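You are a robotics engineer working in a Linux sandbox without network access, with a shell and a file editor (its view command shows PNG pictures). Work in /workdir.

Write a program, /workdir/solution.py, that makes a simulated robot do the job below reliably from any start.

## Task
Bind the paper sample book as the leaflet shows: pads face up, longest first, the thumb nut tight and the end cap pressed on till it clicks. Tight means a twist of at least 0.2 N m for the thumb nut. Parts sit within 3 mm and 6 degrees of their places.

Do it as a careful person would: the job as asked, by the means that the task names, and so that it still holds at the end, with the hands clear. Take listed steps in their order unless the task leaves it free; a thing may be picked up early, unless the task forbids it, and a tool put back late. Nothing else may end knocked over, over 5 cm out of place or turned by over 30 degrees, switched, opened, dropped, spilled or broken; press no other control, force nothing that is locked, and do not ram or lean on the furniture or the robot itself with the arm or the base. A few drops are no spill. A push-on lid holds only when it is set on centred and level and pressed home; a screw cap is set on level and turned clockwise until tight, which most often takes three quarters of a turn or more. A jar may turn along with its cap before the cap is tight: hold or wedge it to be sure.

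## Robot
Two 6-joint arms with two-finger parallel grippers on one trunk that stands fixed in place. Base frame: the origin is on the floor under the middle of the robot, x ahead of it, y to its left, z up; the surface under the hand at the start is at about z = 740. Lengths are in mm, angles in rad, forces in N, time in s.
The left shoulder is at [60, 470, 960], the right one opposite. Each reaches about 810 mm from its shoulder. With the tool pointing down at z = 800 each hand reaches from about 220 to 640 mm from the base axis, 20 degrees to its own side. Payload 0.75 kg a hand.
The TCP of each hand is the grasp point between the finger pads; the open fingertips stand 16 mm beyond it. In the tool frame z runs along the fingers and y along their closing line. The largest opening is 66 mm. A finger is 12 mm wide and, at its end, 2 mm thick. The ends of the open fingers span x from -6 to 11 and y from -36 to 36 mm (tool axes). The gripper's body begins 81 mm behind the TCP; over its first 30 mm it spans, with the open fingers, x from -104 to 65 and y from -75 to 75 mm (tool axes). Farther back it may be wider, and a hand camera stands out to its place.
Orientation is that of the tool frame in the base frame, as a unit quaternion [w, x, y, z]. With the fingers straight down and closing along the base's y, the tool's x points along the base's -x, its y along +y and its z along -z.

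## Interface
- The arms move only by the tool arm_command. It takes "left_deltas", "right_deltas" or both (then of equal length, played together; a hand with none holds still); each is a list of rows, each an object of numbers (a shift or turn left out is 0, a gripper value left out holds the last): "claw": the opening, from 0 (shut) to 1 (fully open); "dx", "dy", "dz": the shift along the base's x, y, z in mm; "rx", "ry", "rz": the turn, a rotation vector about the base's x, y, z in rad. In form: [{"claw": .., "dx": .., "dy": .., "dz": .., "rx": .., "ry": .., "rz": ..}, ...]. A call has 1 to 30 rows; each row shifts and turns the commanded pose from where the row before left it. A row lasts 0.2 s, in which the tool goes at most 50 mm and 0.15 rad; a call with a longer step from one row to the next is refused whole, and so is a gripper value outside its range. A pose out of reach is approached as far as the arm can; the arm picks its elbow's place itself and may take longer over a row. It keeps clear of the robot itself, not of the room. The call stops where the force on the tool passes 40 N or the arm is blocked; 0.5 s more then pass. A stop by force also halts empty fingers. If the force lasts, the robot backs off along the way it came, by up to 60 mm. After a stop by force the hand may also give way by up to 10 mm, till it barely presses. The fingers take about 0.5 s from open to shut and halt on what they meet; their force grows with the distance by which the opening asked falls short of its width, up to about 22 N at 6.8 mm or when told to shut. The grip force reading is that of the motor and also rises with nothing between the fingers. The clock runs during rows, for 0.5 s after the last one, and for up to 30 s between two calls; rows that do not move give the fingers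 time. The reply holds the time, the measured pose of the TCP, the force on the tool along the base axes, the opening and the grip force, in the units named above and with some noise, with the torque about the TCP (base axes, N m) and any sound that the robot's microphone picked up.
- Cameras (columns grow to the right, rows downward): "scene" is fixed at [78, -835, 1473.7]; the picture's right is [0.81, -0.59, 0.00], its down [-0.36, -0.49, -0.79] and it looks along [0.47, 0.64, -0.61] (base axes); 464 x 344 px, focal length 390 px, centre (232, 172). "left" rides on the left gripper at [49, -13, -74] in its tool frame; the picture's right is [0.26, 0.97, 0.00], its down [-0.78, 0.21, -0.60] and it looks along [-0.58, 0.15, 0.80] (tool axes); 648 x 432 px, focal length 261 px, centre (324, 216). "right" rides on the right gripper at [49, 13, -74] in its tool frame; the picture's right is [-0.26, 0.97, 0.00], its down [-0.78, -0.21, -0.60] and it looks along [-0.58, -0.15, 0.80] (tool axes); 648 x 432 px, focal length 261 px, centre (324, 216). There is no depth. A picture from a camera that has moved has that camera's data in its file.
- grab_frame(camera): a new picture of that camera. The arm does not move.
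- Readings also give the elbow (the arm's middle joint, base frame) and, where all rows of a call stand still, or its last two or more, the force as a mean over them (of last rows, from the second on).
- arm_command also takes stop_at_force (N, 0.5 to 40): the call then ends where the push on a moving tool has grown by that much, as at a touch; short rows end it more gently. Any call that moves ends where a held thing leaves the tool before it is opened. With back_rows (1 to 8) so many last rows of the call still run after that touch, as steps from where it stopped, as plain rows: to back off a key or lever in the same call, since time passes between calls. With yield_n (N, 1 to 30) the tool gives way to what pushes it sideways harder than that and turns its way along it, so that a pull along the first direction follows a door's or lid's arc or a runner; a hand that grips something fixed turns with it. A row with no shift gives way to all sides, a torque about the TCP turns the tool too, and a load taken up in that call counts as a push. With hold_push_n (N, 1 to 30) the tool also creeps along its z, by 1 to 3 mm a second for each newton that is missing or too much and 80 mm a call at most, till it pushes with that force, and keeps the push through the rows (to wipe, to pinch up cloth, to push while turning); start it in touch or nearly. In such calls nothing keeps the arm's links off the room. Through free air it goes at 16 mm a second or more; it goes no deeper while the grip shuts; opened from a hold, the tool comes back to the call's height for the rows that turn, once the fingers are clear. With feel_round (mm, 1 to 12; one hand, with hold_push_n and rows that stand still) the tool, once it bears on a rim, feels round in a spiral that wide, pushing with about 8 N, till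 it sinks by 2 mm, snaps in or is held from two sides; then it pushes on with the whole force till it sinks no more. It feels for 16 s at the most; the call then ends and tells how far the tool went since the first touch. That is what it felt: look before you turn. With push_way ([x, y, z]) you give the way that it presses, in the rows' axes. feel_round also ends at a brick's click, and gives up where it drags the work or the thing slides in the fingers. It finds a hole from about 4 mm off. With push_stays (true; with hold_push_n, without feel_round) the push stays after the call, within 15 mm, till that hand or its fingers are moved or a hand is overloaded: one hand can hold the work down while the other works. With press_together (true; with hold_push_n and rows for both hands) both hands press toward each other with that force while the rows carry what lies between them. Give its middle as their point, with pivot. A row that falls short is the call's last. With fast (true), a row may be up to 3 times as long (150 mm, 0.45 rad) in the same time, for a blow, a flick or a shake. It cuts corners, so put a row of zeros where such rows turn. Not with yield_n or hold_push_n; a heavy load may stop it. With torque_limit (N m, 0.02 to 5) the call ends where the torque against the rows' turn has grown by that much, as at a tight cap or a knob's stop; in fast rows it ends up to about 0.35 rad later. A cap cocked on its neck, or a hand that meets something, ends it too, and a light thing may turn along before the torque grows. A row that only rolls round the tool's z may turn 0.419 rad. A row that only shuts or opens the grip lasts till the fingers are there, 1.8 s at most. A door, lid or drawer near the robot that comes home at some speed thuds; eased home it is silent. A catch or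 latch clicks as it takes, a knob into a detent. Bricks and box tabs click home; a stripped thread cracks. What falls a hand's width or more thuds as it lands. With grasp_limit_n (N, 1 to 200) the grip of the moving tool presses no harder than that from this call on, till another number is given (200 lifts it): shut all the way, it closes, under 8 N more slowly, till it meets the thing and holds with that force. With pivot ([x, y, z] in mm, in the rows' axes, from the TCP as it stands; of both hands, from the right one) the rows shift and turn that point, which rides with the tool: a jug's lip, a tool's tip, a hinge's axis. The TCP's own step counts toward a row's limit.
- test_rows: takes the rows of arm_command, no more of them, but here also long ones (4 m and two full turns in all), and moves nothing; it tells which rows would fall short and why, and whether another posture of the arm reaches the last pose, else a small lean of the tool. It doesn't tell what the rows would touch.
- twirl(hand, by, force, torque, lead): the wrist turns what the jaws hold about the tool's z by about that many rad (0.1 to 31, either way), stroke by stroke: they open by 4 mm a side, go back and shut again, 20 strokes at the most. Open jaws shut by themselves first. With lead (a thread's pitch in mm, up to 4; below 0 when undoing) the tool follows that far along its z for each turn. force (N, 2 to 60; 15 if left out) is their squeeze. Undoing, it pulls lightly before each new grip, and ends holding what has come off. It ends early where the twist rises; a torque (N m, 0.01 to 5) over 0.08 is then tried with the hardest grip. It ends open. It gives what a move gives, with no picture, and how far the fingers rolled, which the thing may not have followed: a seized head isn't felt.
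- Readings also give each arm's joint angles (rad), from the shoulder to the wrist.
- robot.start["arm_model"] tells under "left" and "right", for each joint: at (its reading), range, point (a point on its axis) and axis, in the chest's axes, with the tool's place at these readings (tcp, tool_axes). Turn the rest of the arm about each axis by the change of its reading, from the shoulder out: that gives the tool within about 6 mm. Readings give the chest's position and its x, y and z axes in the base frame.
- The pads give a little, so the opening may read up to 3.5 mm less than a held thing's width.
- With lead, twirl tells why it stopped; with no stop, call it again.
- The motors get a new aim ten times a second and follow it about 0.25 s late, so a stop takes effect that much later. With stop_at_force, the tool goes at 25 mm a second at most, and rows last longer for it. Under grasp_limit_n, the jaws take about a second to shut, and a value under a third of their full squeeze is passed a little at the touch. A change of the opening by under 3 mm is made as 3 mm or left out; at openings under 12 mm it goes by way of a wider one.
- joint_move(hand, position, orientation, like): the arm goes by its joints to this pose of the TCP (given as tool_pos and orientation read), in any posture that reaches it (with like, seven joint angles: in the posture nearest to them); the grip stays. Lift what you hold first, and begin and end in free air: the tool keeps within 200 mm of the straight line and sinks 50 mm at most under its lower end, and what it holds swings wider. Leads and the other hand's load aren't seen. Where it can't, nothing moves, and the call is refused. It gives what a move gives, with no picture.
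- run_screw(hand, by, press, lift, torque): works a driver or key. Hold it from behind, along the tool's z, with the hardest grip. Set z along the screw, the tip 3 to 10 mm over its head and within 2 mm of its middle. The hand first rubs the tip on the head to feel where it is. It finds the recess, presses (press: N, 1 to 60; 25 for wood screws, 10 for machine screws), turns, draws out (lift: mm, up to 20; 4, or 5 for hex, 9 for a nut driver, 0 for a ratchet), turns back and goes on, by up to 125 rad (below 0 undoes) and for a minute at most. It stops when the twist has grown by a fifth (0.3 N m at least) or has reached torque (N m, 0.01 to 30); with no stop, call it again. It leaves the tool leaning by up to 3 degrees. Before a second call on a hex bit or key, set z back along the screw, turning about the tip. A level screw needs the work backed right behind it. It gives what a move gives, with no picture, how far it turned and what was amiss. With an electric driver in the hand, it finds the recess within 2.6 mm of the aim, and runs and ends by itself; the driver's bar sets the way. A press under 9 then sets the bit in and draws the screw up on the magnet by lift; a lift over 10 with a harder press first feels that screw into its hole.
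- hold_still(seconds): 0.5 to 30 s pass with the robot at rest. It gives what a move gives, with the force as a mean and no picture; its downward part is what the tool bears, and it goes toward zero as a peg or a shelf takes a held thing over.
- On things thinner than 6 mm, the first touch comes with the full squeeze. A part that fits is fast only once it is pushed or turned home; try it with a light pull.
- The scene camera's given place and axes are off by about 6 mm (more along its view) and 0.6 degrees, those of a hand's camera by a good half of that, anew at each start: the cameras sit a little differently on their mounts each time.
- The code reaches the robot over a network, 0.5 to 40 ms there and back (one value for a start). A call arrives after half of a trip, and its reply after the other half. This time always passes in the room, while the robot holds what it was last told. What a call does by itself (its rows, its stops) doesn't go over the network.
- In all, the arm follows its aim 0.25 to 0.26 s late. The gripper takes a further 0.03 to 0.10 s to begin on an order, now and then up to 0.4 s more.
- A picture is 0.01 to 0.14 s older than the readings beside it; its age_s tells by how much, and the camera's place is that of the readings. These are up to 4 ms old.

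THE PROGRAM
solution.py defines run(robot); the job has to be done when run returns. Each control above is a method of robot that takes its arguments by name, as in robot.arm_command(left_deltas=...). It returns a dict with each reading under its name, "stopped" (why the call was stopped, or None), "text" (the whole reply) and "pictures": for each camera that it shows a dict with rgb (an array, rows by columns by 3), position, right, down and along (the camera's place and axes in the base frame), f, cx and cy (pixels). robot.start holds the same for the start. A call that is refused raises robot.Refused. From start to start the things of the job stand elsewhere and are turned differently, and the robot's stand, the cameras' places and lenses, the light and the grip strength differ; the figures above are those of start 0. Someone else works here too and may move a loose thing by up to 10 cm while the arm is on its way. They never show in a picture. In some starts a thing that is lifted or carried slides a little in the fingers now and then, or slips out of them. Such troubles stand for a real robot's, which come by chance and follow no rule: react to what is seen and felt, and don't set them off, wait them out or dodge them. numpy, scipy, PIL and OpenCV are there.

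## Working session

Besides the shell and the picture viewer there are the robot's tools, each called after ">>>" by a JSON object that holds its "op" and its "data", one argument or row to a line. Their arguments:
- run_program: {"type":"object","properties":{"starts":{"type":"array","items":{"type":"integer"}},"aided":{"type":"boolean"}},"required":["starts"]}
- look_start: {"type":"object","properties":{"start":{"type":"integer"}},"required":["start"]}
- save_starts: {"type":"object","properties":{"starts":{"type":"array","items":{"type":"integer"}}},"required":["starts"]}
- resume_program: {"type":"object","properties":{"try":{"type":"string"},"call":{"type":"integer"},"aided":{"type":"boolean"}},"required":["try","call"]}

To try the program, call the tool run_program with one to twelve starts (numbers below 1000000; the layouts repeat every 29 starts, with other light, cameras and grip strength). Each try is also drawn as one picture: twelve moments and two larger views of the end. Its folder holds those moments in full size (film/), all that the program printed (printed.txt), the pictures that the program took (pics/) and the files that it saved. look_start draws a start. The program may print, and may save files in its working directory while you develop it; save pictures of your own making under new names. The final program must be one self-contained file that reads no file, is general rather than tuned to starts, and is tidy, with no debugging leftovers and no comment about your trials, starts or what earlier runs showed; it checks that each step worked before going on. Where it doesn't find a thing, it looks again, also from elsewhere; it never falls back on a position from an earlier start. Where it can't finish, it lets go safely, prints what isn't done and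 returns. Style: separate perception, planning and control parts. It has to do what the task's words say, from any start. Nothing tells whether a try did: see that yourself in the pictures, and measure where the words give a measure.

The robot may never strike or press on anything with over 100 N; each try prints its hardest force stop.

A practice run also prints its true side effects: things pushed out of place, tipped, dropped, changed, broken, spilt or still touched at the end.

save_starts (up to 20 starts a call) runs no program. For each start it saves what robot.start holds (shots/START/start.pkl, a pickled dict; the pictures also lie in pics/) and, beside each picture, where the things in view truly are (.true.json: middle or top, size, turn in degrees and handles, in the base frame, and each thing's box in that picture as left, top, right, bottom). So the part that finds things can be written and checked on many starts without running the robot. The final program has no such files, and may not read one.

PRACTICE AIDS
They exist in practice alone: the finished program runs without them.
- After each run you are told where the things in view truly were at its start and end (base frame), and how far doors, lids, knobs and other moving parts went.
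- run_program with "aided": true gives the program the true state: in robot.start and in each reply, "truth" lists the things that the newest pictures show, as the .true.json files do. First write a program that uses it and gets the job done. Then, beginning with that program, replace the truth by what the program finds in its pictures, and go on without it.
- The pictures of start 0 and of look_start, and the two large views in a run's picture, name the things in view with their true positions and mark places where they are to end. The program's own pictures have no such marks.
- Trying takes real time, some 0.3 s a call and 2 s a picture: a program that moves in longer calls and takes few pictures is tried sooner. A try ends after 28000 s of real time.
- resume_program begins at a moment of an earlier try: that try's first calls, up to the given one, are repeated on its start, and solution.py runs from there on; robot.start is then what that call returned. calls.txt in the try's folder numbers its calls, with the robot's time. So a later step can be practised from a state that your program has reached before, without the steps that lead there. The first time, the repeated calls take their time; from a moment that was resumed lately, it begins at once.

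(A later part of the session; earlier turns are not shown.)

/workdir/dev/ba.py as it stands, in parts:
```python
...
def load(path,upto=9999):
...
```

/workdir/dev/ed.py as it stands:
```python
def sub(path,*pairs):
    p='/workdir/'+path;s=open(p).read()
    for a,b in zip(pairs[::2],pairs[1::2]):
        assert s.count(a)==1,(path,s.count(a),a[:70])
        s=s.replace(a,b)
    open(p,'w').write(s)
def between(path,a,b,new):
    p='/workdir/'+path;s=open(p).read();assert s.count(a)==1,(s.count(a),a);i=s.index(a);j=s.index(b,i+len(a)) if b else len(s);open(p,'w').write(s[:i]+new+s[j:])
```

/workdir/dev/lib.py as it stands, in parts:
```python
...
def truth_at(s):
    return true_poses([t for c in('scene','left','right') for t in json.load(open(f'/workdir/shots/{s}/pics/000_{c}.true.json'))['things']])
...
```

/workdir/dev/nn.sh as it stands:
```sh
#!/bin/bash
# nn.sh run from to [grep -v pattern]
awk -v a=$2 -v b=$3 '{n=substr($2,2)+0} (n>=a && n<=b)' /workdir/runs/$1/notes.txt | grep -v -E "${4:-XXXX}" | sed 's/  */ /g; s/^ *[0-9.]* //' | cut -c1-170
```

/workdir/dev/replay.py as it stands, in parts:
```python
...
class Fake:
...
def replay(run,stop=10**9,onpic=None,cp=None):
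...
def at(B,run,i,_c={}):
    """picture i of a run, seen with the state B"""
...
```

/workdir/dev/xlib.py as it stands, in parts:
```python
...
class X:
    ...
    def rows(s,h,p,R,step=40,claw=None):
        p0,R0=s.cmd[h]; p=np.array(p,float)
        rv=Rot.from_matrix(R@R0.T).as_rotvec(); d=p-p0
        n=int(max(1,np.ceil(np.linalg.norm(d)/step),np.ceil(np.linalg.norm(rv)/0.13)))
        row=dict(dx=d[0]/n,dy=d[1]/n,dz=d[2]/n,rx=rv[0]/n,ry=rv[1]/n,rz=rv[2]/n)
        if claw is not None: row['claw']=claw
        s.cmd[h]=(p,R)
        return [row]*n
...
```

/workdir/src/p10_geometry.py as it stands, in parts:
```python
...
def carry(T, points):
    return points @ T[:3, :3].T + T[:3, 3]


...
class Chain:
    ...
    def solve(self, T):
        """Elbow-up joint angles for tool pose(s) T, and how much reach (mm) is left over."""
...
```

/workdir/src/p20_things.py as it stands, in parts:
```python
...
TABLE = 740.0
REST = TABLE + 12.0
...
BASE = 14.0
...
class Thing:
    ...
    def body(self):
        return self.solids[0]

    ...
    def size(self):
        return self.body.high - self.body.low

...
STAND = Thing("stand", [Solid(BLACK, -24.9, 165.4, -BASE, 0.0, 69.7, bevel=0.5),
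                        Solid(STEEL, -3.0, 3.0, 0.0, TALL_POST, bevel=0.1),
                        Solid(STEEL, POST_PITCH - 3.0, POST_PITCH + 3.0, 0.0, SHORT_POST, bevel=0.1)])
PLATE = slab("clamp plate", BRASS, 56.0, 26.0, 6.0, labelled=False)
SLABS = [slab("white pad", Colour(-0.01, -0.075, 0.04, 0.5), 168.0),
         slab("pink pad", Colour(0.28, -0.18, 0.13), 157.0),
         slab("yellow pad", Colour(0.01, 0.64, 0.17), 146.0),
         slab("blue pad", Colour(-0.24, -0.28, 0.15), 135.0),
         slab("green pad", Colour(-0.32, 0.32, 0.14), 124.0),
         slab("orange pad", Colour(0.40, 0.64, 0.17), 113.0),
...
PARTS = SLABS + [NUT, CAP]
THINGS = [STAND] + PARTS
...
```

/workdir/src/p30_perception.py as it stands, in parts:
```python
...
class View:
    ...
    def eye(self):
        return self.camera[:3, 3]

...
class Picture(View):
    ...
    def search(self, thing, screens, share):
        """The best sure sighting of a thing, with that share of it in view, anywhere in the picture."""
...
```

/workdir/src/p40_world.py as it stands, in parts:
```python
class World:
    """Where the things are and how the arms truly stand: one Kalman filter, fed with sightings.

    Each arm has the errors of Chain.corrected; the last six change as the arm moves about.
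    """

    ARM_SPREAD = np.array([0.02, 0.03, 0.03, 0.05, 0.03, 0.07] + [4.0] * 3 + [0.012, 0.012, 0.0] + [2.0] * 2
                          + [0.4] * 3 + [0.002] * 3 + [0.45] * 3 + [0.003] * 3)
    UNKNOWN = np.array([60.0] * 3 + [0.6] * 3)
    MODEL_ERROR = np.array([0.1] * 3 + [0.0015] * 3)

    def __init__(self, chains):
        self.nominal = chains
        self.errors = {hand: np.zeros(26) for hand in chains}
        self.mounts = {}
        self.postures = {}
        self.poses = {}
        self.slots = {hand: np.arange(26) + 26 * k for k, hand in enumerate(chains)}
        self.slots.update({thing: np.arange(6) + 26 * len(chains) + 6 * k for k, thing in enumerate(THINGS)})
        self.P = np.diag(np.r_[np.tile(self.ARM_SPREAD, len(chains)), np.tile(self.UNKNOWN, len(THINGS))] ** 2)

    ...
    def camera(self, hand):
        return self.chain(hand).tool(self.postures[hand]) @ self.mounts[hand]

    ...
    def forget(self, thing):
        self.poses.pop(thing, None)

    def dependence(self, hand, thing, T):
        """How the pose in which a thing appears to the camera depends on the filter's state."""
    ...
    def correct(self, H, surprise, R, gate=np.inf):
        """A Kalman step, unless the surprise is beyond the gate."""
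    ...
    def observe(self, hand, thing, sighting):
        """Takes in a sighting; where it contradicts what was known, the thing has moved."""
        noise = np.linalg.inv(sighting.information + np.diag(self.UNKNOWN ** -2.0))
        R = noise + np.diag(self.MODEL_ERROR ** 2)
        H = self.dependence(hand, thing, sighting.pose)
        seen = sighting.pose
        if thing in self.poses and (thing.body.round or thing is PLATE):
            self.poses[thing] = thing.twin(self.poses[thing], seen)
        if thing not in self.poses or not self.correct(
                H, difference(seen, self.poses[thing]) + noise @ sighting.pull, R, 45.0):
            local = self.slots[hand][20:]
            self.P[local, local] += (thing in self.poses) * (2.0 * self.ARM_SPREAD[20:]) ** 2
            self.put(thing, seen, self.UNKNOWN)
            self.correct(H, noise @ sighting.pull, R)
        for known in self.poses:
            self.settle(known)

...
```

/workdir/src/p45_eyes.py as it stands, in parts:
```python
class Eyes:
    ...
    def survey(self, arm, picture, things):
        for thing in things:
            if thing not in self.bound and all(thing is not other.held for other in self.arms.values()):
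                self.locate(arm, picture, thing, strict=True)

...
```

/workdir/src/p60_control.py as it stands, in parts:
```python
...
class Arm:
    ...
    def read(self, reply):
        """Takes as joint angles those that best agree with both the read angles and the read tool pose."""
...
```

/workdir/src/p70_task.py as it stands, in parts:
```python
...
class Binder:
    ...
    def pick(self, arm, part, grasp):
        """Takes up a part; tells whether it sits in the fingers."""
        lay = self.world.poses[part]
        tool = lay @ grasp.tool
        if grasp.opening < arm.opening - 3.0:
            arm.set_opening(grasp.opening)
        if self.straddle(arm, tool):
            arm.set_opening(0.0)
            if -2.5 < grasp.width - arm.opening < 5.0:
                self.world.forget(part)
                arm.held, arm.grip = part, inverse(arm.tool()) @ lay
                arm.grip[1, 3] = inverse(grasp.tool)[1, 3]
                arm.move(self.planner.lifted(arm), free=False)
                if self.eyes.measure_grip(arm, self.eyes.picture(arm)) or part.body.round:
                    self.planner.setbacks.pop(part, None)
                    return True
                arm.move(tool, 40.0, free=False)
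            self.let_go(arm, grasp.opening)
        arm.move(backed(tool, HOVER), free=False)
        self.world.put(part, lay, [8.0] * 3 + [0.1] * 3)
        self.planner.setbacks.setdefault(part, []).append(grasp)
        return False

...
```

```bash
cd /workdir/dev && ./nn.sh 025_start27 360 384 ; echo ----; ./nn.sh 025_start6 209 241 'observe'; echo ---; ./nn.sh 025_start3 157 190 observe
```

```text
#360 T cream [ 542. -187. 809. 75. 0.] -> [ 542. -187. 806. 75. 0.]
#361 < move R (536.2,-218.9,890.0 y-105.1 s0.9) [ 0.59 0.09 -2.71 0.04 -0.13 -0.12] [-0.10 -0.70 -7.30]
#361 > check_seat R cream
#363 < move R (538.6,-206.2,871.9 y-90.0 s0.0) [ 0.24 -0.17 1.36 0.07 -0.36 -0.05] [-17.60 -11.20 -1.60]
#364 < observe r stand sh0.76 sc0.99 sp0.02 mk0.70 (534.9,-224.6,753.6 y74.6 s0.1)
#364 < on_stand cream [ 0. -0.35 50.34 0.3 -0.09 0.14]
#364 < check_seat True
#364 checkpoint red
#364 > bind red
#365 > approach L red route[left c12.5 x-5 lean23 turn180 w48 (332.0,2.0,740.0 y-90.0 s0.0)] True
#365 > inspect L red (668.1,325.0,762.3 y-67.7 s22.9)
#367 < move L (661.5,332.2,814.6 y-60.0 s17.2) [-0.3 0.12 -0.36 0.02 -0.01 0.12] [-13.60 0.90 2.40]
#368 < observe l red sh0.89 sc1.00 sp0.01 mk1.00 (669.3,320.3,747.8 y-67.7 s0.0)
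#368 < inspect pic
#368 < observe l cover sh0.67 sc0.91 sp0.27 mk1.00 (590.0,286.7,748.5 y-67.6 s0.0)
#368 > pull red []
#368 > inspect L red (677.9,296.1,772.8 y164.1 s28.6)
#371 < observe l red sh1.00 sc1.00 sp0.01 mk1.00 (668.9,320.1,748.1 y-67.5 s0.0)
#371 < inspect pic
#371 > approach L red route[left c12.9 x18 lean23 turn180 w48 (332.0,2.0,740.0 y-90.0 s0.0)] True
#371 > inspect L red (675.9,303.1,763.2 y-67.5 s22.9)
#374 < move L (669.2,319.3,804.6 y-67.5 s22.9) [ 0.99 -0.28 3.05 -0.11 -0.39 0.16] [3.50 -0.60 4.60]
#375 < observe l red sh1.00 sc1.00 sp0.01 mk1.00 (668.9,320.1,748.1 y-67.6 s0.0)
#375 < inspect pic
#375 > pull red []
#375 > inspect L red (678.0,296.3,772.7 y164.2 s28.6)
#378 < observe l red sh1.00 sc0.99 sp0.01 mk1.00 (668.9,320.1,748.2 y-67.5 s0.1)
#378 < inspect pic
#378 > approach L red route[left c13.0 x18 lean23 turn180 w48 (332.0,2.0,740.0 y-90.0 s0.0)] True
#378 > inspect L red (675.9,303.1,763.3 y-67.5 s22.9)
#381 < move L (669.2,319.4,804.7 y-67.5 s22.9) [-1.7 -0.74 -3.58 -0.17 0.23 0.15] [-13.40 2.00 2.60]
#382 < observe l red sh1.00 sc1.00 sp0.01 mk1.00 (668.8,320.2,748.2 y-67.5 s0.1)
#382 < inspect pic
#382 < observe l cover sh0.59 sc0.92 sp0.22 mk1.00 (589.8,286.9,748.5 y-67.6 s0.0)
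#382 > pull red []
#382 > inspect L red (677.8,296.4,772.8 y164.3 s28.6)
----
#209 < on_stand yellow [-0.4 0.21 14.66 0.45 -0.23 0.2 ]
#209 < check_seat True
#209 checkpoint blue
#209 > bind blue
#209 > pull blue []
#209 > inspect L blue (681.2,204.7,776.4 y156.3 s34.4)
#212 < move L (657.9,214.9,813.5 y156.3 s34.4) [-1.3 0.01 -2.65 0.18 0.36 -0.51] [-21.50 8.60 3.00]
#213 < inspect pic
#213 < pull pull[left (681.0,204.7,776.4 y156.3 s34.4) [-88. -0.89 0. ] None]
#216 < move L (681.0,204.7,801.4 y156.3 s34.4) [-1.07 -0.12 -1.02 0.3 0.03 0.05] [-3.30 2.10 3.90]
#217 < move L (681.0,204.7,784.4 y156.3 s34.4) [-0.96 -0.2 -0.44 -0.02 0.05 -0.05] [-10.70 3.20 4.40]
#218 T blue [680. 201. 755. -90. 0.] -> [682. 200. 755. -89. 0.]
#218 < move L (681.0,204.7,773.9 y156.3 s34.4) [ 0.07 -0.07 2.32 -0.19 -0.22 -0.03] [-22.10 8.70 8.60]
#219 turn [0. 4.9 0. 0. 0. 0. ] err [ 0.2 -3.2 -1.5 -1.3 -6.5 0.1] [ 1.94 -0.86 3.49]
#219 > haul L (593.0,203.8,772.9 y156.3 s34.4)
#220 T blue [682. 200. 755. -89. 0.] -> [676. 200. 755. -89. 0.]
#220 < move L (593.0,203.8,772.9 y156.3 s34.4) [ 1.68 -1.37 4.59 -0.22 -0.33 -0.1 ] [11.20 -6.40 -8.70]
#221 < move L (594.7,202.4,807.5 y156.3 s34.8) [ 0.75 0.14 3.18 0.17 -0.14 -0.05] [-3.00 3.00 -9.00]
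#221 > inspect L blue
#224 < move L (579.6,202.8,822.1 y180.0 s17.2) [-0.54 -0.64 -1.9 0.31 0.34 0.32] [-18.80 12.20 1.40]
#225 < inspect pic
#225 > pull blue []
#225 > inspect L blue (676.5,204.2,776.4 y156.1 s34.4)
#227 < move L (653.2,214.4,813.5 y156.1 s34.4) [ 0.02 0.19 -2.38 -0.06 -0.02 -0.01] [5.20 -3.00 5.50]
#228 < inspect pic
#228 < pull pull[left (676.5,204.6,776.4 y156.1 s34.4) [-79.98 -1.91 0. ] None]
#231 < move L (676.5,204.6,801.4 y156.1 s34.4) [-0.48 0.24 -0.58 0.22 0.03 -0.01] [-13.00 6.30 4.80]
#232 < move L (676.5,204.6,784.4 y156.1 s34.4) [ 0.36 1.35 -0.68 0.18 -0.1 -0.1 ] [-10.60 4.80 5.20]
#233 T blue [676. 200. 755. -89. 0.] -> [678. 199. 755. -89. 0.]
#233 < move L (676.5,204.6,773.9 y156.1 s34.4) [ 0.13 -1.26 2.6 -0.24 -0.01 0.14] [-20.30 10.30 8.50]
#234 turn [0. 5.4 0. 0. 0. 0. ] err [-0. -4.4 -0.2 -0.8 -3.5 0.9] [ 1.3 -0.66 3.42]
#234 > haul L (596.5,202.6,772.9 y156.1 s34.4)
#235 T blue [678. 199. 755. -89. 0.] -> [674. 199. 755. -88. 0.]
#235 < move L (596.5,202.6,772.9 y156.1 s34.4) [ 1.63 -1.22 2.24 -0.09 -0.25 0.16] [17.30 -9.70 -6.80]
#236 < move L (598.1,201.4,805.1 y156.3 s34.6) [ 0.07 -1.01 3.73 -0.28 -0.05 0.06] [10.80 -5.30 -7.40]
#236 > inspect L blue
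#239 < move L (583.1,201.6,822.1 y180.0 s17.2) [-0.39 -0.45 -3.08 0.41 0.1 -0.05] [-18.40 12.90 1.30]
#240 < inspect pic
#240 > pull blue []
#240 > inspect L blue (673.8,202.4,776.4 y155.9 s34.4)
---
#157 < inspect pic
#157 > pull white []
#158 > inspect L white (490.0,183.5,775.5 y145.3 s5.7)
#160 < move L (486.4,186.1,820.2 y145.3 s5.7) [ 1.34 0.39 2.56 -0.21 -0.63 -0.1 ] [-11.40 8.10 2.10]
#161 < inspect pic
#161 < pull pull[left (488.9,183.9,775.4 y145.3 s5.7) [-7.38 -3.1 0. ] None]
#164 < move L (488.9,183.9,800.4 y145.3 s5.7) [ 1.58 0.35 2.88 -0.4 -0.59 -0.11] [0.80 -2.00 3.70]
#165 < move L (488.9,183.9,783.4 y145.3 s5.7) [ 2.27 -0.03 3.28 -0.41 -0.81 -0.05] [-2.10 3.20 4.20]
#166 < move L (488.9,183.9,772.9 y145.3 s5.7) [ 0.99 -0.01 2.27 -0.19 -0.35 0.06] [-7.30 7.40 6.50]
#167 turn [0. 6.4 0. 0. 0. 0. ] err [ 0.1 -6.2 -0.1 0. -0.1 0. ] [ 0.99 -0.6 3.2 ]
#167 > haul L (481.5,180.9,771.9 y145.3 s5.7)
#168 T white [471. 168. 755. -69. 0.] -> [467. 168. 755. -69. 0.]
#168 < move L (481.5,180.9,771.9 y145.3 s5.7) [ 3.43 2.18 3.58 -0.22 -0.51 0.3 ] [14.70 -8.70 -1.80]
#169 < move L (478.1,178.7,771.9 y145.3 s5.7) [ 6.7 3.99 3.3 -0.35 -0.8 0.46] [13.90 -5.80 9.80]
#170 < move L (484.8,182.7,805.2 y145.8 s6.6) [-2.7 1.82 -6.16 0.41 0.88 0.17] [0.20 0.70 -8.60]
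#170 > inspect L white
#173 < move L (480.6,182.0,823.7 y150.0 s0.0) [-0.46 1.51 -1.39 0.08 0.01 0.04] [-8.90 7.60 2.10]
#174 < inspect pic
#174 > pull white []
#174 > inspect L white (484.0,182.7,775.5 y144.9 s5.7)
#177 < inspect pic
#177 < pull pull[left (484.2,182.8,775.5 y144.9 s5.7) [ 7.37 3.11 -0. ] None]
#180 < move L (484.2,182.8,800.5 y144.9 s5.7) [-1.08 1.01 -2.71 0.22 0.14 -0.01] [-10.20 8.80 2.20]
#181 < move L (484.2,182.8,783.5 y144.9 s5.7) [-1.3 1.3 -2.13 0.2 0.1 -0.02] [0.10 -1.90 5.20]
#182 < move L (484.2,182.8,773.0 y144.9 s5.7) [-0.14 -0.19 2.17 0.07 0.1 -0.05] [-11.30 8.40 7.70]
#183 turn [0. 6.2 0. 0. 0. 0. ] err [ 1.1 -5.7 -0.9 -3.5 -1.2 3.1] [ 1.32 -0.85 3.13]
#183 > haul L (491.6,185.9,772.0 y144.9 s5.7)
#184 T white [468. 166. 755. -69. 0.] -> [473. 167. 755. -69. 0.]
#184 < move L (491.6,185.9,772.0 y144.9 s5.7) [-0.28 -1.92 3.1 -0.2 -0.05 -0.3 ] [-14.40 8.40 6.80]
#185 < move L (491.3,184.0,805.1 y144.6 s5.9) [-0.79 1.48 -4.56 0.37 0.51 0.12] [1.00 1.20 -7.90]
#185 > inspect L white
#188 < move L (490.7,187.0,823.8 y150.0 s0.0) [ 0.13 -0.27 0.02 -0.08 -0.06 0.03] [-8.30 4.10 4.30]
#189 < inspect pic
#189 > pull white []
#189 > inspect L white (490.5,182.4,775.4 y145.3 s5.7)
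```

```bash
cd /workdir/dev && ./nn.sh 025_start3 49 157 'observe . (whi|pin|yel|blu|gre|ora|pur|cre|red|cov|cla|thu|end)' | head -90; grep "observe l" ../runs/025_start27/notes.txt | sed 's/  */ /g' | awk '{print $2,$6,$11,$13}' | tr '\n' ';' | cut -c1-2500
```

```text
#50 < move L (600.2,29.3,823.9 y138.5 s45.8) [-0.57 -0.05 -3.17 0.19 0.05 -0.24] [-12.80 9.60 3.20]
#51 < observe l stand sh0.51 sc0.89 sp0.07 mk0.90 (657.1,6.9,754.0 y-176.3 s0.0)
#51 < inspect pic
#51 > drag_stand L (622.6,15.0,792.5 y123.7 s45.9) [-152.42 88. 0. ] (483.3,120.3,754.0 y-103.6 s0.0)
#54 < move L (622.6,15.0,792.5 y123.7 s45.9) [-1.74 2.37 -7.26 0.74 0.12 0.18] [-20.70 15.80 6.10]
#55 < set_opening L 0.00 0.00
#55 > haul L (467.5,104.7,784.9 y123.8 s44.9)
#56 < move L (467.5,104.7,784.9 y123.8 s44.9) [ 4.58 -2.34 1.63 -0.44 -0.29 0.08] [9.90 -8.80 -10.00]
#57 < move L (462.9,107.1,784.9 y123.8 s44.9) [ 4.01 -2.81 1.23 -0.46 -0.21 0.04] [9.30 -7.50 -9.50]
#59 < move L (449.1,131.4,818.2 y124.4 s45.5) [ 4.49 -3.73 2.96 -0.6 -0.51 -0.1 ] [7.30 -9.30 -10.10]
#59 > inspect L stand
#63 < move L (455.4,106.7,867.9 y-0.0 s17.2) [ 0.94 -1.59 1.73 -0.39 0.05 0.25] [0.60 -1.90 4.40]
#69 < move L (480.0,134.5,977.4 y90.0 s0.0) [-0.23 -1.72 2.11 -0.41 -0.07 -0.2 ] [1.70 -2.10 6.00]
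#70 > sweep [stand] 0.00
#116 > sweep [stand] 60.00
#120 < observe l stand sh0.93 sc0.95 sp0.13 mk0.85 (659.4,4.6,754.0 y-176.4 s0.0)
#120 > inspect L stand (620.8,8.1,792.5 y153.6 s45.9)
#122 < move L (591.9,22.5,823.8 y153.6 s45.9) [ 0.84 -0.11 -0.89 -0.19 0.3 0.27] [-5.80 8.00 4.10]
#123 < observe l stand sh0.51 sc0.89 sp0.09 mk0.88 (656.9,5.4,753.9 y-176.5 s0.1)
#123 < inspect pic
#123 > drag_stand L (618.3,9.1,792.5 y153.5 s45.9) [-208.64 -55.9 0. ] (438.1,-73.8,753.9 y129.5 s0.0)
#126 < move L (618.3,9.1,792.5 y153.5 s45.9) [-0.57 -0.77 -1.64 0.14 0.65 0.43] [-18.20 18.60 5.40]
#127 < set_opening L 0.00 5.80
#127 > haul L (410.1,-47.2,790.7 y154.3 s45.4)
#128 T stand [ 565. -17. 797. -178. 0.] -> [ 377. -56. 797. -176. 0.]
#128 < move L (410.1,-47.2,790.7 y154.3 s45.4) [19.01 10.98 1.71 -0.28 -0.42 1.36] [16.30 -8.30 -6.70]
#129 T stand [ 377. -56. 797. -176. 0.] -> [ 358. -65. 797. -177. 0.]
#129 < move L (391.1,-58.1,790.7 y154.3 s45.4) [19.28 11.72 2.03 -0.07 0.13 2.3 ] [3.50 18.10 5.10]
#131 < move L (363.8,-45.0,824.9 y154.8 s45.5) [ 0.08 1.21 -6.25 0.22 0.55 -0.19] [5.20 -14.50 -7.50]
#131 > inspect L stand
#136 < move L (429.2,-38.3,867.8 y-90.0 s17.2) [ 1.95 0.83 -2.49 -0.07 -0.32 0.25] [-16.90 23.70 -1.40]
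#137 < observe l stand sh0.88 sc1.00 sp0.03 mk0.96 (450.7,-46.3,754.0 y-175.9 s0.0)
#137 < inspect pic
#138 > inspect R stand (423.3,-56.8,793.4 y-85.9 s34.4)
#141 < move R (405.4,-52.1,867.9 y-0.0 s17.2) [-0.93 -1.15 -2.02 -0.14 0.04 -0.22] [-2.40 -2.40 1.70]
#142 < observe r stand sh1.00 sc1.00 sp0.10 mk0.90 (422.8,-47.3,754.0 y-175.6 s0.0)
#142 < inspect pic
#142 > drag_stand R (424.2,-51.2,790.8 y109.4 s22.9) [-8. 0. 0.] (414.8,-47.3,754.0 y-175.3 s0.0)
#147 < move R (430.0,-67.7,832.3 y109.4 s22.9) [-0.15 -0.15 -2.91 -0.04 0.06 0.19] [-1.80 -0.50 3.10]
#148 < move R (424.2,-51.2,790.8 y109.4 s22.9) [-0.06 -2.21 -2.96 -0.35 0.14 0.09] [-12.00 -12.20 6.10]
#149 < set_opening R 0.00 5.60
#149 > haul R (417.3,-52.9,787.8 y109.2 s22.7)
#150 < move R (417.3,-52.9,787.8 y109.2 s22.7) [ 6.95 -0.39 -0.57 0.17 -0.58 -0.79] [22.40 14.10 -6.00]
#151 T stand [ 357. -65. 797. -178. 0.] -> [ 353. -67. 797. -178. 0.]
#151 < move R (410.3,-52.6,787.8 y109.2 s22.7) [10.38 -3.5 -0.44 0.5 -0.73 -1.42] [11.10 3.80 -7.70]
#153 < move R (425.7,-72.9,828.9 y108.1 s22.8) [ 0.25 0.56 -3.58 0.2 0.14 -0.21] [13.10 11.50 -6.00]
#153 > inspect R stand
#157 < observe r stand sh1.00 sc1.00 sp0.07 mk0.88 (418.9,-50.6,754.0 y-176.3 s0.0)
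#157 < inspect pic
#157 > pull white []
#4 purple (496.6,259.8,730.3 s0.0);#4 red (673.7,310.8,742.4 s0.0);#4 cover (594.7,284.8,751.5 s0.0);#4 thumb (401.0,-126.9,734.4 s0.0);#7 purple (509.8,277.1,736.8 s0.0);#7 red (678.2,319.5,743.2 s0.0);#7 thumb (411.4,-131.8,736.5 s0.0);#10 green (483.3,74.2,760.0 s0.0);#10 purple (511.2,270.2,744.8 s0.0);#10 red (674.5,318.6,750.2 s0.0);#10 cover (593.9,283.1,753.1 s0.0);#13 blue (641.0,153.1,752.9 s0.0);#13 purple (510.5,270.4,744.1 s0.0);#13 red (677.4,311.3,744.6 s0.0);#13 cover (596.8,272.1,746.8 s0.0);#16 blue (643.1,142.0,750.9 s0.0);#16 red (677.6,307.5,747.0 s0.0);#16 cover (597.1,273.2,750.2 s0.0);#51 white (548.4,134.4,752.0 s0.0);#171 blue (637.4,155.6,751.9 s0.0);#171 cover (590.2,287.0,747.7 s0.0);#171 green (479.7,80.2,752.1 s0.0);#221 green (479.0,79.3,752.2 s0.0);#298 purple (504.9,273.9,751.9 s0.0);#368 red (669.3,320.3,747.8 s0.0);#368 cover (590.0,286.7,748.5 s0.0);#371 red (668.9,320.1,748.1 s0.0);#375 red (668.9,320.1,748.1 s0.0);#378 red (668.9,320.1,748.2 s0.1);#382 red (668.8,320.2,748.2 s0.1);#382 cover (589.8,286.9,748.5 s0.0);#386 red (668.6,320.1,748.3 s0.1);#390 red (668.6,320.2,748.4 s0.1);#390 cover (589.7,287.0,748.6 s0.0);#394 red (668.5,320.2,748.4 s0.1);#398 red (668.5,320.2,748.5 s0.1);#398 cover (589.7,287.0,748.7 s0.0);#401 red (668.5,320.2,748.5 s0.1);#405 red (668.5,320.2,748.6 s0.1);#405 cover (589.7,287.1,748.7 s0.0);#409 red (668.4,320.2,748.6 s0.1);#413 red (668.4,320.2,748.6 s0.1);#413 cover (589.6,287.1,748.8 s0.0);#417 red (668.4,320.2,748.7 s0.1);#421 red (668.4,320.2,748.7 s0.1);#421 cover (589.6,287.1,748.8 s0.0);#425 red (668.4,320.2,748.7 s0.1);
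```

```bash
cd /workdir/dev && cat > h1.py <<'E'
from replay import *
run=sys.argv[1];stop=int(sys.argv[2])
cor=World.correct;R=[0]
ob=World.observe
def ob2(s,hand,th,g):
    known=th in s.poses;old=s.poses.get(th);fails=[]
    def c2(s,H,su,Rr,gate=np.inf):
        S=H@s.P@H.T+Rr;m=su@np.linalg.solve(S,su)
        if len(su)==6 and gate==45: fails.append(f'm{m:.0f}')
        elif len(su)==1: fails.append(f"z{[t.name[:3] for t in THINGS if H[0,s.slots[t][2]]][0]}{su[0]:.1f}/{S[0,0]**.5:.1f}{'' if m<gate else 'X'}")
        return cor(s,H,su,Rr,gate)
    World.correct=c2;ob(s,hand,th,g);World.correct=cor
    print(hand[0],th.name[:3],(s.poses[th][:3,3]-TR[th][:3,3]).round(),' '.join(fails),end=' | ')
World.observe=ob2
TR=truth_at(int(run.split('start')[1])%29)
TR={**{t:np.eye(4) for t in THINGS},**TR}
B=replay(run,stop,lambda i,B,arm,p:print('\n#',i,end=' '))
print()
for h in B.arms: print(h,B.world.errors[h][:6]*1e3,B.world.errors[h][6:9],B.world.errors[h][9:12]*1e3,B.world.errors[h][12:14])
E
python3 h1.py 025_start3 52 | cut -c1-420
```

```text
# 4 l blu [ -3.  -5. -14.]  | l red [-5.  1. -9.]  | l thu [-2. -8. -5.]  | 
# 7 l whi [-5.  0. -6.]  | l blu [ -2.  -4. -17.] m1 | l gre [ -2. -10.  -2.]  | l pur [ 0. -7. -7.]  | l red [  1. -10.  -5.] m1 | l cov [ 0. -9. -5.]  | 
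# 10 l sta [-3. -8. -0.] zsta1.3/8.3 | l whi [-2. -6. -0.] m1 zblu-5.5/2.1 zwhi-0.1/1.4 zgre-3.0/1.6 | l blu [  4.  -5. -12.] m4 | l pur [ 1. -4. -6.] m2 | l red [  6.  -7. -12.] m2 zred-5.9/2.4 zpur-2.3/2.2 | l cov [  5.  -7. -12.] m1 zcov-1.7/2.2 | l end [ 13. -19. -21.]  | 
# 13 l blu [ -0. -10.  -0.] m51 zblu2.7/1.9 | l red [  4.  -8. -12.] m3 | l cov [  4.  -8. -12.] m4 | l end [  9. -16. -13.] m2 | 
# 16 l red [  5.  -9. -12.] m5 | 
# 20 r pin [ -3. -18.  -9.]  | 
# 23 r sta [14.  1. -0.] m7 | r pin [-4. -1.  2.] m1 | r yel [-7. -5.  3.]  | r ora [-2. -6. -3.]  | r cre [ -2. -10.   6.]  | r end [ -5.   2. -12.] m240 | 
# 26 r sta [15.  2. -0.] m2 zyel-3.9/2.5 zora5.6/1.8 | r pin [-3. -1.  0.] m2 zpin-0.9/1.3 | r yel [-5. -5.  0.] m1 | r blu [-13.   5.  -5.] m243 | r ora [-2. -3. -0.] m1 | r cre [  2. -11.   0.] m2 zcre-2.4/2.1 | r end [  0.   6. -16.] m1 | 
# 29 r whi [-13.  -2.  -0.] m167 | r pin [-1.  0.  0.] m2 | r yel [-4. -3.  0.] m2 | r blu [-12.   6.  -4.] m2 zwhi-0.9/2.3 | r ora [-0. -1. -0.] m1 zblu4.4/1.9 | r cla [ 7. 19. 10.]  | 
# 32 r sta [17.  4. -0.] m3 | r pin [-1.  1.  0.] m11 | r yel [-4. -2.  0.] m4 | r gre [-13.   1.  -0.] m494 | r ora [-1. -1. -0.] m1 | r thu [-11.  -4.  10.] m249 | 
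# 35 r cre [7. 0. 0.] m37 | r cla [13. 24.  6.] m19 zcla-5.7/1.5X | 
# 38 r yel [ 1.  6. -0.] m3 zcla-5.5/1.4X | r cre [9. 3. 0.] m9 zcla-5.4/1.4X | r cla [14. 26.  5.] m3 zcla-5.2/1.2X | 
# 41 r yel [ 2.  8. -0.] m5 zcla-5.0/1.2X | r ora [ 6.  9. -0.] m4 zcla-4.7/1.1X | r cre [11.  5.  0.] m36 zcla-3.7/1.1 | 
# 44 r pin [ 9. 12. -0.] m1 | r cre [11.  5.  0.] m18 | 
# 47 
# 51 l sta [22. 20. -0.] m18 | 
left [28.27 -3.7  11.99 15.03  5.77 11.51] [ 7.47  4.83 -9.96] [-13.2   -4.37   0.  ] [1.99 0.81]
right [ 22.94   9.58 -13.84  28.61 -49.86 -47.55] [-8.51 -6.79  3.33] [8.46 2.01 0.  ] [2.   4.61]
```

```bash
cd /workdir/dev && cat > h2.py <<'E'
"""sweep quality over logged runs, from the pictures directly"""
from replay import *
import re
def sweep(run):
    L=pickle.load(open(f'/workdir/runs/{run}/log.pkl','rb'));R=Fake(run);B=Binder(R)
    end=int(re.search(r'#(\d+) +checkpoint white',open(f'/workdir/runs/{run}/notes.txt').read()).group(1))
    ms=[];cor=World.correct
    def c2(s,H,su,Rr,gate=np.inf):
        if gate==45: ms.append(su@np.linalg.solve(H@s.P@H.T+Rr,su))
        return cor(s,H,su,Rr,gate)
    World.correct=c2
    for i in range(1,end+1):
        if L[i][0]=='grab_frame':
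            arm,p=at(B,run,i,{run:L});B.eyes.survey(arm,p,THINGS)
    World.correct=cor
    TR=truth_at(int(run.split('start')[1])%29);ks=[t for t in TR if t in B.world.poses]
    A=np.array([carry(B.world.poses[t],t.body.middle) for t in ks]);C=np.array([carry(TR[t],t.body.middle) for t in ks])
    a=A[:,0]+1j*A[:,1];c=C[:,0]+1j*C[:,1];rot=np.sum((c-c.mean())*np.conj(a-a.mean()));rot/=abs(rot)
    e=np.abs((a-a.mean())*rot-(c-c.mean()));z=A[:,2]-C[:,2]
    print(run,len(B.world.poses),'xy',np.percentile(e,[50,100]).round(1),'off',np.round(a.mean()-c.mean()),round(np.degrees(np.angle(rot)),1),'z',' '.join(f'{t.name[:3]}{v:.0f}' for t,v in zip(ks,z) if abs(v)>2),'m',np.percentile(ms,[50,90]).round(),'fails',sum(m>45 for m in ms),'missing',[t.name[:3] for t in THINGS if t not in B.world.poses],flush=True)
for r in sorted(glob.glob('/workdir/runs/02[15]*')): sweep(r.split('/')[-1])
E
python3 h2.py; python3 - <<'E'
from ed import *
between('src/p40_world.py','        z, variance = self.poses[thing][2, 3]',None,'''        usual, other = (REST, TABLE) if thing in SLABS[:-1] else (TABLE, REST)
        for floor, doubt in [(TABLE + BASE, np.inf)] if thing is STAND else [(usual, 2.5), (other, 1.0)]:
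            if 0.2 ** 2 < self.P[slot[2], slot[2]] < doubt ** 2:
                self.correct(rows[slot[2:3]], floor - self.poses[thing][2:3, 3], np.eye(1) * 0.15 ** 2, gate)
''')
E
echo; python3 h2.py
```

```text
021_start1 14 xy [1.4 3.4] off (1+1j) -0.1 z thu4 m [3. 7.] fails 0 missing []
021_start17 14 xy [1.9 4.9] off (8+3j) -0.4 z pur-12 cov-11 thu4 m [ 5. 11.] fails 2 missing []
021_start2 14 xy [1.2 3.3] off (-1-7j) 0.6 z thu5 m [ 2. 10.] fails 1 missing []
021_start4 14 xy [2.7 5.9] off (5+0j) 0.1 z thu5 m [2. 8.] fails 1 missing []
025_start0 14 xy [2.4 5. ] off (8+1j) 0.0 z gre-12 thu4 end-3 m [3. 9.] fails 0 missing []
025_start12 14 xy [ 4.4 13.3] off (7+4j) -0.3 z blu-2 cla-5 thu4 m [ 3. 11.] fails 1 missing []
025_start18 14 xy [ 4.3 13.7] off (6-9j) 0.5 z whi-12 pin-12 yel-12 blu-12 ora-12 pur-12 red-12 cov-12 cla-10 thu16 m [ 8. 52.] fails 8 missing []
025_start27 14 xy [2.2 7.7] off (6-9j) 0.0 z pur-4 red-6 cov-5 cla12 thu-7 m [ 4. 12.] fails 3 missing []
025_start3 14 xy [10.1 17.9] off (8+11j) -0.2 z pur-12 red-12 cov-12 thu7 end-15 m [  3. 144.] fails 6 missing []
025_start6 14 xy [1.8 5.8] off (6-1j) -0.1 z cla5 thu5 m [2. 6.] fails 0 missing []

021_start1 14 xy [1.4 3.4] off (1+1j) -0.1 z thu4 m [3. 7.] fails 0 missing []
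021_start17 14 xy [2.  4.1] off (6+4j) -0.5 z pur-2 thu5 m [4. 9.] fails 0 missing []
021_start2 14 xy [1.5 3.9] off (-2-6j) 0.5 z gre-2 cre2 thu5 m [2. 8.] fails 0 missing []
021_start4 14 xy [2.8 5.9] off (5+0j) 0.1 z thu5 m [2. 8.] fails 1 missing []
025_start0 14 xy [2.5 5.1] off (8+1j) -0.0 z gre-8 thu4 end-3 m [3. 9.] fails 0 missing []
025_start12 14 xy [ 4.4 13.2] off (5+4j) -0.5 z blu-2 gre-2 cla-5 thu4 m [ 4. 13.] fails 0 missing []
025_start18 14 xy [2.5 5.2] off (5-4j) 0.3 z gre-4 cre3 thu5 m [ 3. 12.] fails 1 missing []
025_start27 14 xy [2.2 4.4] off (7-2j) 0.1 z cla12 thu5 m [ 4. 15.] fails 0 missing []
025_start3 14 xy [10.  18.1] off (9+10j) -0.2 z thu7 end-15 m [  3. 147.] fails 5 missing []
025_start6 14 xy [1.8 5.8] off (6-1j) -0.1 z cla5 thu5 m [2. 6.] fails 0 missing []
```

```bash
cd /workdir/dev && python3 h1.py 025_start3 48 | cut -c1-420; python3 h1.py 025_start12 48 | cut -c1-420
```

```text
# 4 l blu [ -3.  -5. -14.]  | l red [-5.  1. -9.]  | l thu [-2. -8. -5.]  | 
# 7 l whi [-5.  0. -6.]  | l blu [ -2.  -4. -17.] m1 | l gre [ -2. -10.  -2.]  | l pur [ 0. -7. -7.]  | l red [  1. -10.  -5.] m1 | l cov [ 0. -9. -5.]  | 
# 10 l sta [-3. -8. -0.] zsta1.3/8.3 | l whi [-6. -3.  8.] m1 zblu6.5/2.1 zwhi-7.5/1.4X zgre1.2/2.0 | l blu [-2. -1. -0.] m3 zwhi-8.3/1.0X | l pur [-4. -0.  6.] m1 zwhi-8.3/1.0X | l red [ 1. -4.  0.] m1 zred-5.2/2.4 zwhi-7.8/1.0X zwhi-19.8/1.0X zpur-2.6/2.2 | l cov [ 0. -3.  0.] m1 zwhi-7.6/1.0X zwhi-19.6/1.0X zcov-1.5/1.8 | l end [ 10. -15. -14.] zwhi-7.5/1.0X zwhi-19.5/1.0X | 
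# 13 l blu [ 9. -4.  0.] m31 zwhi-5.6/0.9X zwhi-17.6/0.9X | l red [ 8. -5.  0.] m1 zwhi-5.7/0.9X zwhi-17.7/0.9X | l cov [ 6. -5. -0.] m3 zwhi-5.6/0.9X zwhi-17.6/0.9X | l end [  3. -13.  -4.] m11 zwhi-5.5/0.9X zwhi-17.5/0.9X | 
# 16 l red [ 3. -9.  0.] m1 zwhi-5.5/0.9X zwhi-17.5/0.9X | 
# 20 r pin [ -3. -18.  -9.] zwhi-5.5/0.9X zwhi-17.5/0.9X | 
# 23 r sta [14. -2.  0.] m8 zwhi-5.4/0.9X zwhi-17.4/0.9X | r pin [-4. -3.  1.] m1 zwhi-5.4/0.9X zwhi-17.4/0.9X | r yel [-7. -6.  3.] zwhi-5.4/0.9X zwhi-17.4/0.9X | r ora [-2. -8. -3.] zwhi-5.4/0.9X zwhi-17.4/0.9X | r cre [ -2. -12.   5.] zwhi-5.4/0.9X zwhi-17.4/0.9X | r end [ -4.   1. -12.] m229 zwhi-5.4/0.9X zwhi-17.4/0.9X | 
# 26 r sta [16. -0.  0.] m2 zwhi-5.5/0.9X zwhi-17.5/0.9X zyel-3.8/2.4 zora5.7/1.8 | r pin [-3. -3.  0.] m2 zwhi-5.4/0.9X zwhi-17.4/0.9X zpin-0.8/1.3 | r yel [-5. -6.  0.] m1 zwhi-5.4/0.9X zwhi-17.4/0.9X | r blu [-12.   3.  -5.] m266 zwhi-5.4/0.9X zwhi-17.4/0.9X | r ora [-2. -5. -0.] m1 zwhi-5.4/0.9X zwhi-17.4/0.9X | r cre [  1. -12.   0.] m2 zwhi-5.4/0.9X zwhi-17.4/0.9X zcre-2.4/2.1 | r end [  1.   4. -16.] m1 zwhi-5
# 29 r whi [-12.  -3.  -0.] m175 | r pin [-1. -2.  0.] m1 | r yel [-4. -5.  0.] m2 | r blu [-10.   4.  -4.] m2 zwhi-0.9/2.3 | r ora [-0. -3. -0.] m2 zblu4.1/2.0 | r cla [ 6. 19. 10.]  | 
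# 32 r sta [17.  2.  0.] m3 | r pin [-1. -1.  0.] m10 | r yel [-4. -4.  0.] m3 | r gre [-12.  -0.  -0.] m300 | r ora [-1. -3. -0.] m1 | r thu [-10.  -5.  10.] m195 | 
# 35 r cre [ 7. -1.  0.] m37 | r cla [12. 23.  6.] m18 zcla-5.7/1.5X | 
# 38 r yel [ 1.  5. -0.] m3 zcla-5.6/1.4X | r cre [9. 1. 0.] m10 zcla-5.5/1.4X | r cla [13. 25.  5.] m3 zcla-5.2/1.2X | 
# 41 r yel [ 3.  6. -0.] m5 zcla-5.1/1.2X | r ora [ 6.  7. -0.] m4 zcla-4.7/1.1X | r cre [11.  4.  0.] m36 zcla-3.7/1.1 | 
# 44 r pin [ 9. 11. -0.] m1 | r cre [11.  4.  0.] m18 | 
# 47 
left [17.27 12.   -8.21 23.41  3.31  6.36] [6.06 7.09 2.44] [-10.68   8.62   0.  ] [3.45 0.28]
right [ 14.82   9.61 -13.51  28.37 -49.83 -47.63] [-7.33 -8.63  3.15] [8.73 1.5  0.  ] [2.   4.63]

# 4 l gre [-17. -20.  10.]  | l pur [-22. -11.  -9.]  | l red [-7.  9. -9.]  | l cov [2. 8. 2.]  | 
# 7 l whi [ 7.  4. 10.]  | l gre [10. -0.  9.] m6 | l pur [ 9.  5. 11.] m3 | l red [ 9. 11.  5.] m1 | l cov [8. 6. 9.] m2 | 
# 10 l whi [ 8.  5. 17.] m3 | l blu [11.  4.  7.]  | l pur [ 4.  5. 11.] m1 | l red [ 6. 11.  6.] m2 | l cov [6. 9. 9.] m2 | 
# 13 l blu [12.  5.  7.] m3 | l pur [ 5.  6. 12.] m3 | l red [ 6. 10.  7.] m4 | l cov [7. 9. 9.] m1 | l thu [24.  4. 17.]  | 
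# 16 l red [ 7. 12.  7.] m3 | l cov [ 8. 10.  8.] m1 | l thu [24.  9. 20.] m1 | 
# 20 r pin [ -5.   4. -23.]  | r thu [13.  2. 15.] m8 | 
# 23 r pin [10. -8. -2.] m4 | r yel [-0. -5.  4.]  | r ora [  3. -12.  -2.]  | r cre [ -3. -15.   4.]  | r thu [ 6. -4.  6.] m3 | 
# 26 r yel [ 1. -5.  2.] m3 | r blu [ 0.  2. -3.] m3 | r ora [ 3. -9. -3.] m4 | r cre [-1. -7.  7.] m0 | r thu [ 3. -3.  4.] m4 | r end [ -1. -21.  -8.]  | 
# 29 r sta [-1. -0.  0.] zsta-3.9/4.7 | r whi [1. 3. 0.] m9 zgre8.4/1.9X zpur3.1/2.1 zred2.5/1.4 zcov-0.6/0.8 zwhi0.5/1.1 zblu6.2/0.9X zblu-5.8/0.9X zthu3.8/1.7 zpin2.1/1.7 zyel0.1/1.1 zora4.3/1.3 zcre-7.6/2.2 | r yel [ 2. -3.  0.] m23 zgre7.2/1.3X zblu3.6/0.6X zblu-8.4/0.6X | r gre [-0.  4. -2.] m22 zgre2.4/0.5X zgre-9.6/0.5X zblu3.4/0.6X zblu-8.6/0.6X | r pur [ 0.  6. -0.] m4 zgre2.4/0.5X zgre-9.6/0.5X zblu3.3/0.6X
# 32 r sta [1. 1. 0.] m1 zgre2.4/0.5X zgre-9.6/0.5X zblu2.9/0.5X zblu-9.1/0.5X | r pin [ 7. -0. -0.] m7 zgre2.4/0.5X zgre-9.6/0.5X zblu2.8/0.5X zblu-9.2/0.5X | r gre [ 0.  7. -2.] m4 zgre2.4/0.5X zgre-9.6/0.5X zblu2.7/0.5X zblu-9.3/0.5X | r thu [6. 4. 5.] m1 zgre2.3/0.5X zgre-9.7/0.5X zblu2.7/0.5X zblu-9.3/0.5X | r end [ 3. -2.  0.] m5 zgre2.4/0.5X zgre-9.6/0.5X zblu2.6/0.5X zblu-9.4/0.5X zend-2.8/2.4 | 
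# 35 r pin [ 9.  2. -0.] m1 zgre2.4/0.5X zgre-9.6/0.5X zblu2.6/0.5X zblu-9.4/0.5X | r cre [10. -6.  0.] m11 zgre2.4/0.5X zgre-9.6/0.5X zblu2.5/0.5X zblu-9.5/0.5X | r cla [ 73. -12. -20.] zgre2.4/0.5X zgre-9.6/0.5X zblu2.5/0.5X zblu-9.5/0.5X | r end [ 2. -3. -0.] m15 zgre2.3/0.5X zgre-9.7/0.5X zblu2.4/0.5X zblu-9.6/0.5X | 
# 38 r yel [ 3. -1.  0.] m2 zgre2.3/0.5X zgre-9.7/0.5X zblu2.4/0.5X zblu-9.6/0.5X | r cre [ 7. -6.  0.] m7 zgre2.3/0.5X zgre-9.7/0.5X zblu2.4/0.5X zblu-9.6/0.5X | r cla [ 51. -12.  -6.] m20 zgre2.3/0.5X zgre-9.7/0.5X zblu2.4/0.5X zblu-9.6/0.5X | r end [ 2. -3. -0.] m2 zgre2.3/0.5X zgre-9.7/0.5X zblu2.4/0.5X zblu-9.6/0.5X | 
# 41 r ora [ 6. -1. -0.] m2 zgre2.3/0.5X zgre-9.7/0.5X zblu2.4/0.5X zblu-9.6/0.5X | r cre [ 6. -6.  0.] m9 zgre2.3/0.5X zgre-9.7/0.5X zblu2.4/0.5X zblu-9.6/0.5X | r cla [ 47. -10.  -5.] m8 zgre2.3/0.5X zgre-9.7/0.5X zblu2.4/0.5X zblu-9.6/0.5X zcla-3.2/2.3 | 
# 44 r pin [ 6. -0. -0.] m1 zgre2.3/0.5X zgre-9.7/0.5X zblu2.4/0.5X zblu-9.6/0.5X | r cre [ 6. -5.  0.] m9 zgre2.3/0.5X zgre-9.7/0.5X zblu2.4/0.5X zblu-9.6/0.5X | r cla [46. -9. -5.] m10 zgre2.3/0.5X zgre-9.7/0.5X zblu2.4/0.5X zblu-9.6/0.5X | r thu [7. 4. 4.] m11 zgre2.3/0.5X zgre-9.7/0.5X zblu2.4/0.5X zblu-9.6/0.5X | 
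# 47 r cre [ 7. -3.  0.] m13 zgre2.3/0.5X zgre-9.7/0.5X zblu2.4/0.5X zblu-9.6/0.5X | r cla [46. -6. -5.] m4 zgre2.3/0.5X zgre-9.7/0.5X zblu2.4/0.5X zblu-9.6/0.5X | 
left [-23.51 -10.39  -2.52  95.16   1.23  38.12] [-1.46  1.37 -5.38] [-2.55  1.56  0.  ] [-0.07 -0.15]
right [ -8.07   7.73 -15.02  28.96  19.98 -15.45] [ 1.22 -2.01  3.83] [1.11 4.08 0.  ] [2.24 2.  ]
```

```bash
cd /workdir/dev && python3 - <<'E'
from ed import *
W='src/p40_world.py'
between(W,'        usual, other = (REST, TABLE)',None,'''        floor = self.floors[thing]
        for z, doubt in ((floor, 2.5 if thing is PLATE else np.inf), (TABLE + REST - floor, 1.0)):
            if 0.2 ** 2 < self.P[slot[2], slot[2]] < doubt ** 2:
                self.correct(rows[slot[2:3]], z - self.poses[thing][2:3, 3], np.eye(1) * 0.15 ** 2, gate)
''')
sub(W,'''        self.poses = {}
''','''        self.poses = {}
        self.floors = {**dict.fromkeys(PARTS, TABLE), **dict.fromkeys(SLABS[:-1], REST), STAND: TABLE + BASE}  # the likeliest
''',
'''        H = self.dependence(hand, thing, sighting.pose)
        seen = sighting.pose
''','''        H = self.dependence(hand, thing, sighting.pose)
        seen = sighting.pose
        ray = carry(seen, thing.body.middle) - self.camera(hand)[:3, 3]
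        R[:3, :3] += np.outer(ray, ray) * (ray @ ray) * self.BLUR ** 2 / thing.size[:2].prod()
''',
'''    MODEL_ERROR = np.array([0.1] * 3 + [0.0015] * 3)
''','''    MODEL_ERROR = np.array([0.1] * 3 + [0.0015] * 3)
    BLUR = 0.0017  # rad by which a thing may look too big or too small, and so too near or too far
''')
sub('src/p70_task.py','''                self.world.forget(part)
                arm.held''','''                self.world.forget(part)
                self.world.floors[part] = TABLE
                arm.held''')
E
python3 h2.py;  sed -i 's/BLUR = 0.0017/BLUR = 0.003/' ../src/p40_world.py; echo; python3 h2.py
```

```text
021_start1 14 xy [1.5 3.8] off (1+2j) -0.1 z thu4 m [2. 4.] fails 0 missing []
021_start17 14 xy [2.1 4. ] off (7+1j) -0.1 z thu5 m [2. 7.] fails 0 missing []
021_start2 14 xy [1.3 3.5] off (-2-4j) 0.4 z thu5 m [2. 4.] fails 0 missing []
021_start4 14 xy [2.8 5.1] off (4+1j) 0.1 z thu5 m [2. 5.] fails 0 missing []
025_start0 14 xy [2.8 5.8] off (4+3j) -0.1 z thu4 m [2. 4.] fails 0 missing []
025_start12 14 xy [ 3.8 12.2] off (4+6j) -0.5 z cla-5 thu4 m [2. 6.] fails 1 missing []
025_start18 14 xy [2.2 5.2] off (4-3j) 0.4 z thu5 m [2. 6.] fails 1 missing []
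025_start27 14 xy [1.8 3.6] off (7-2j) 0.1 z cla11 thu5 m [2. 5.] fails 0 missing []
025_start3 14 xy [ 8.9 17.6] off (6+13j) -0.3 z thu5 m [  2. 109.] fails 5 missing []
025_start6 14 xy [ 9.2 19.9] off (4+5j) -0.1 z cla6 thu5 m [ 2. 10.] fails 5 missing []

021_start1 14 xy [1.2 3.1] off (1+2j) -0.1 z thu5 m [1. 4.] fails 0 missing []
021_start17 14 xy [2.3 4.5] off (7+1j) -0.1 z thu5 m [3. 6.] fails 0 missing []
021_start2 14 xy [0.9 2.5] off (-3-5j) 0.4 z thu5 m [1. 3.] fails 0 missing []
021_start4 14 xy [2.4 4.3] off (3+1j) 0.1 z thu5 m [1. 4.] fails 0 missing []
025_start0 14 xy [2.4 5.2] off (3+3j) -0.2 z thu4 m [2. 4.] fails 0 missing []
025_start12 14 xy [3.  6.1] off (2+5j) -0.2 z thu4 m [2. 4.] fails 1 missing []
025_start18 14 xy [1.5 3.9] off (2-3j) 0.4 z cla2 thu5 m [1. 5.] fails 1 missing []
025_start27 14 xy [1.4 3. ] off (6-1j) -0.0 z cla12 thu5 m [1. 6.] fails 0 missing []
025_start3 14 xy [ 8.3 17.5] off (5+12j) -0.2 z thu5 m [ 2. 99.] fails 5 missing []
025_start6 14 xy [ 8.1 19.4] off (2+2j) 0.1 z cla6 thu5 m [ 1. 10.] fails 5 missing []
```

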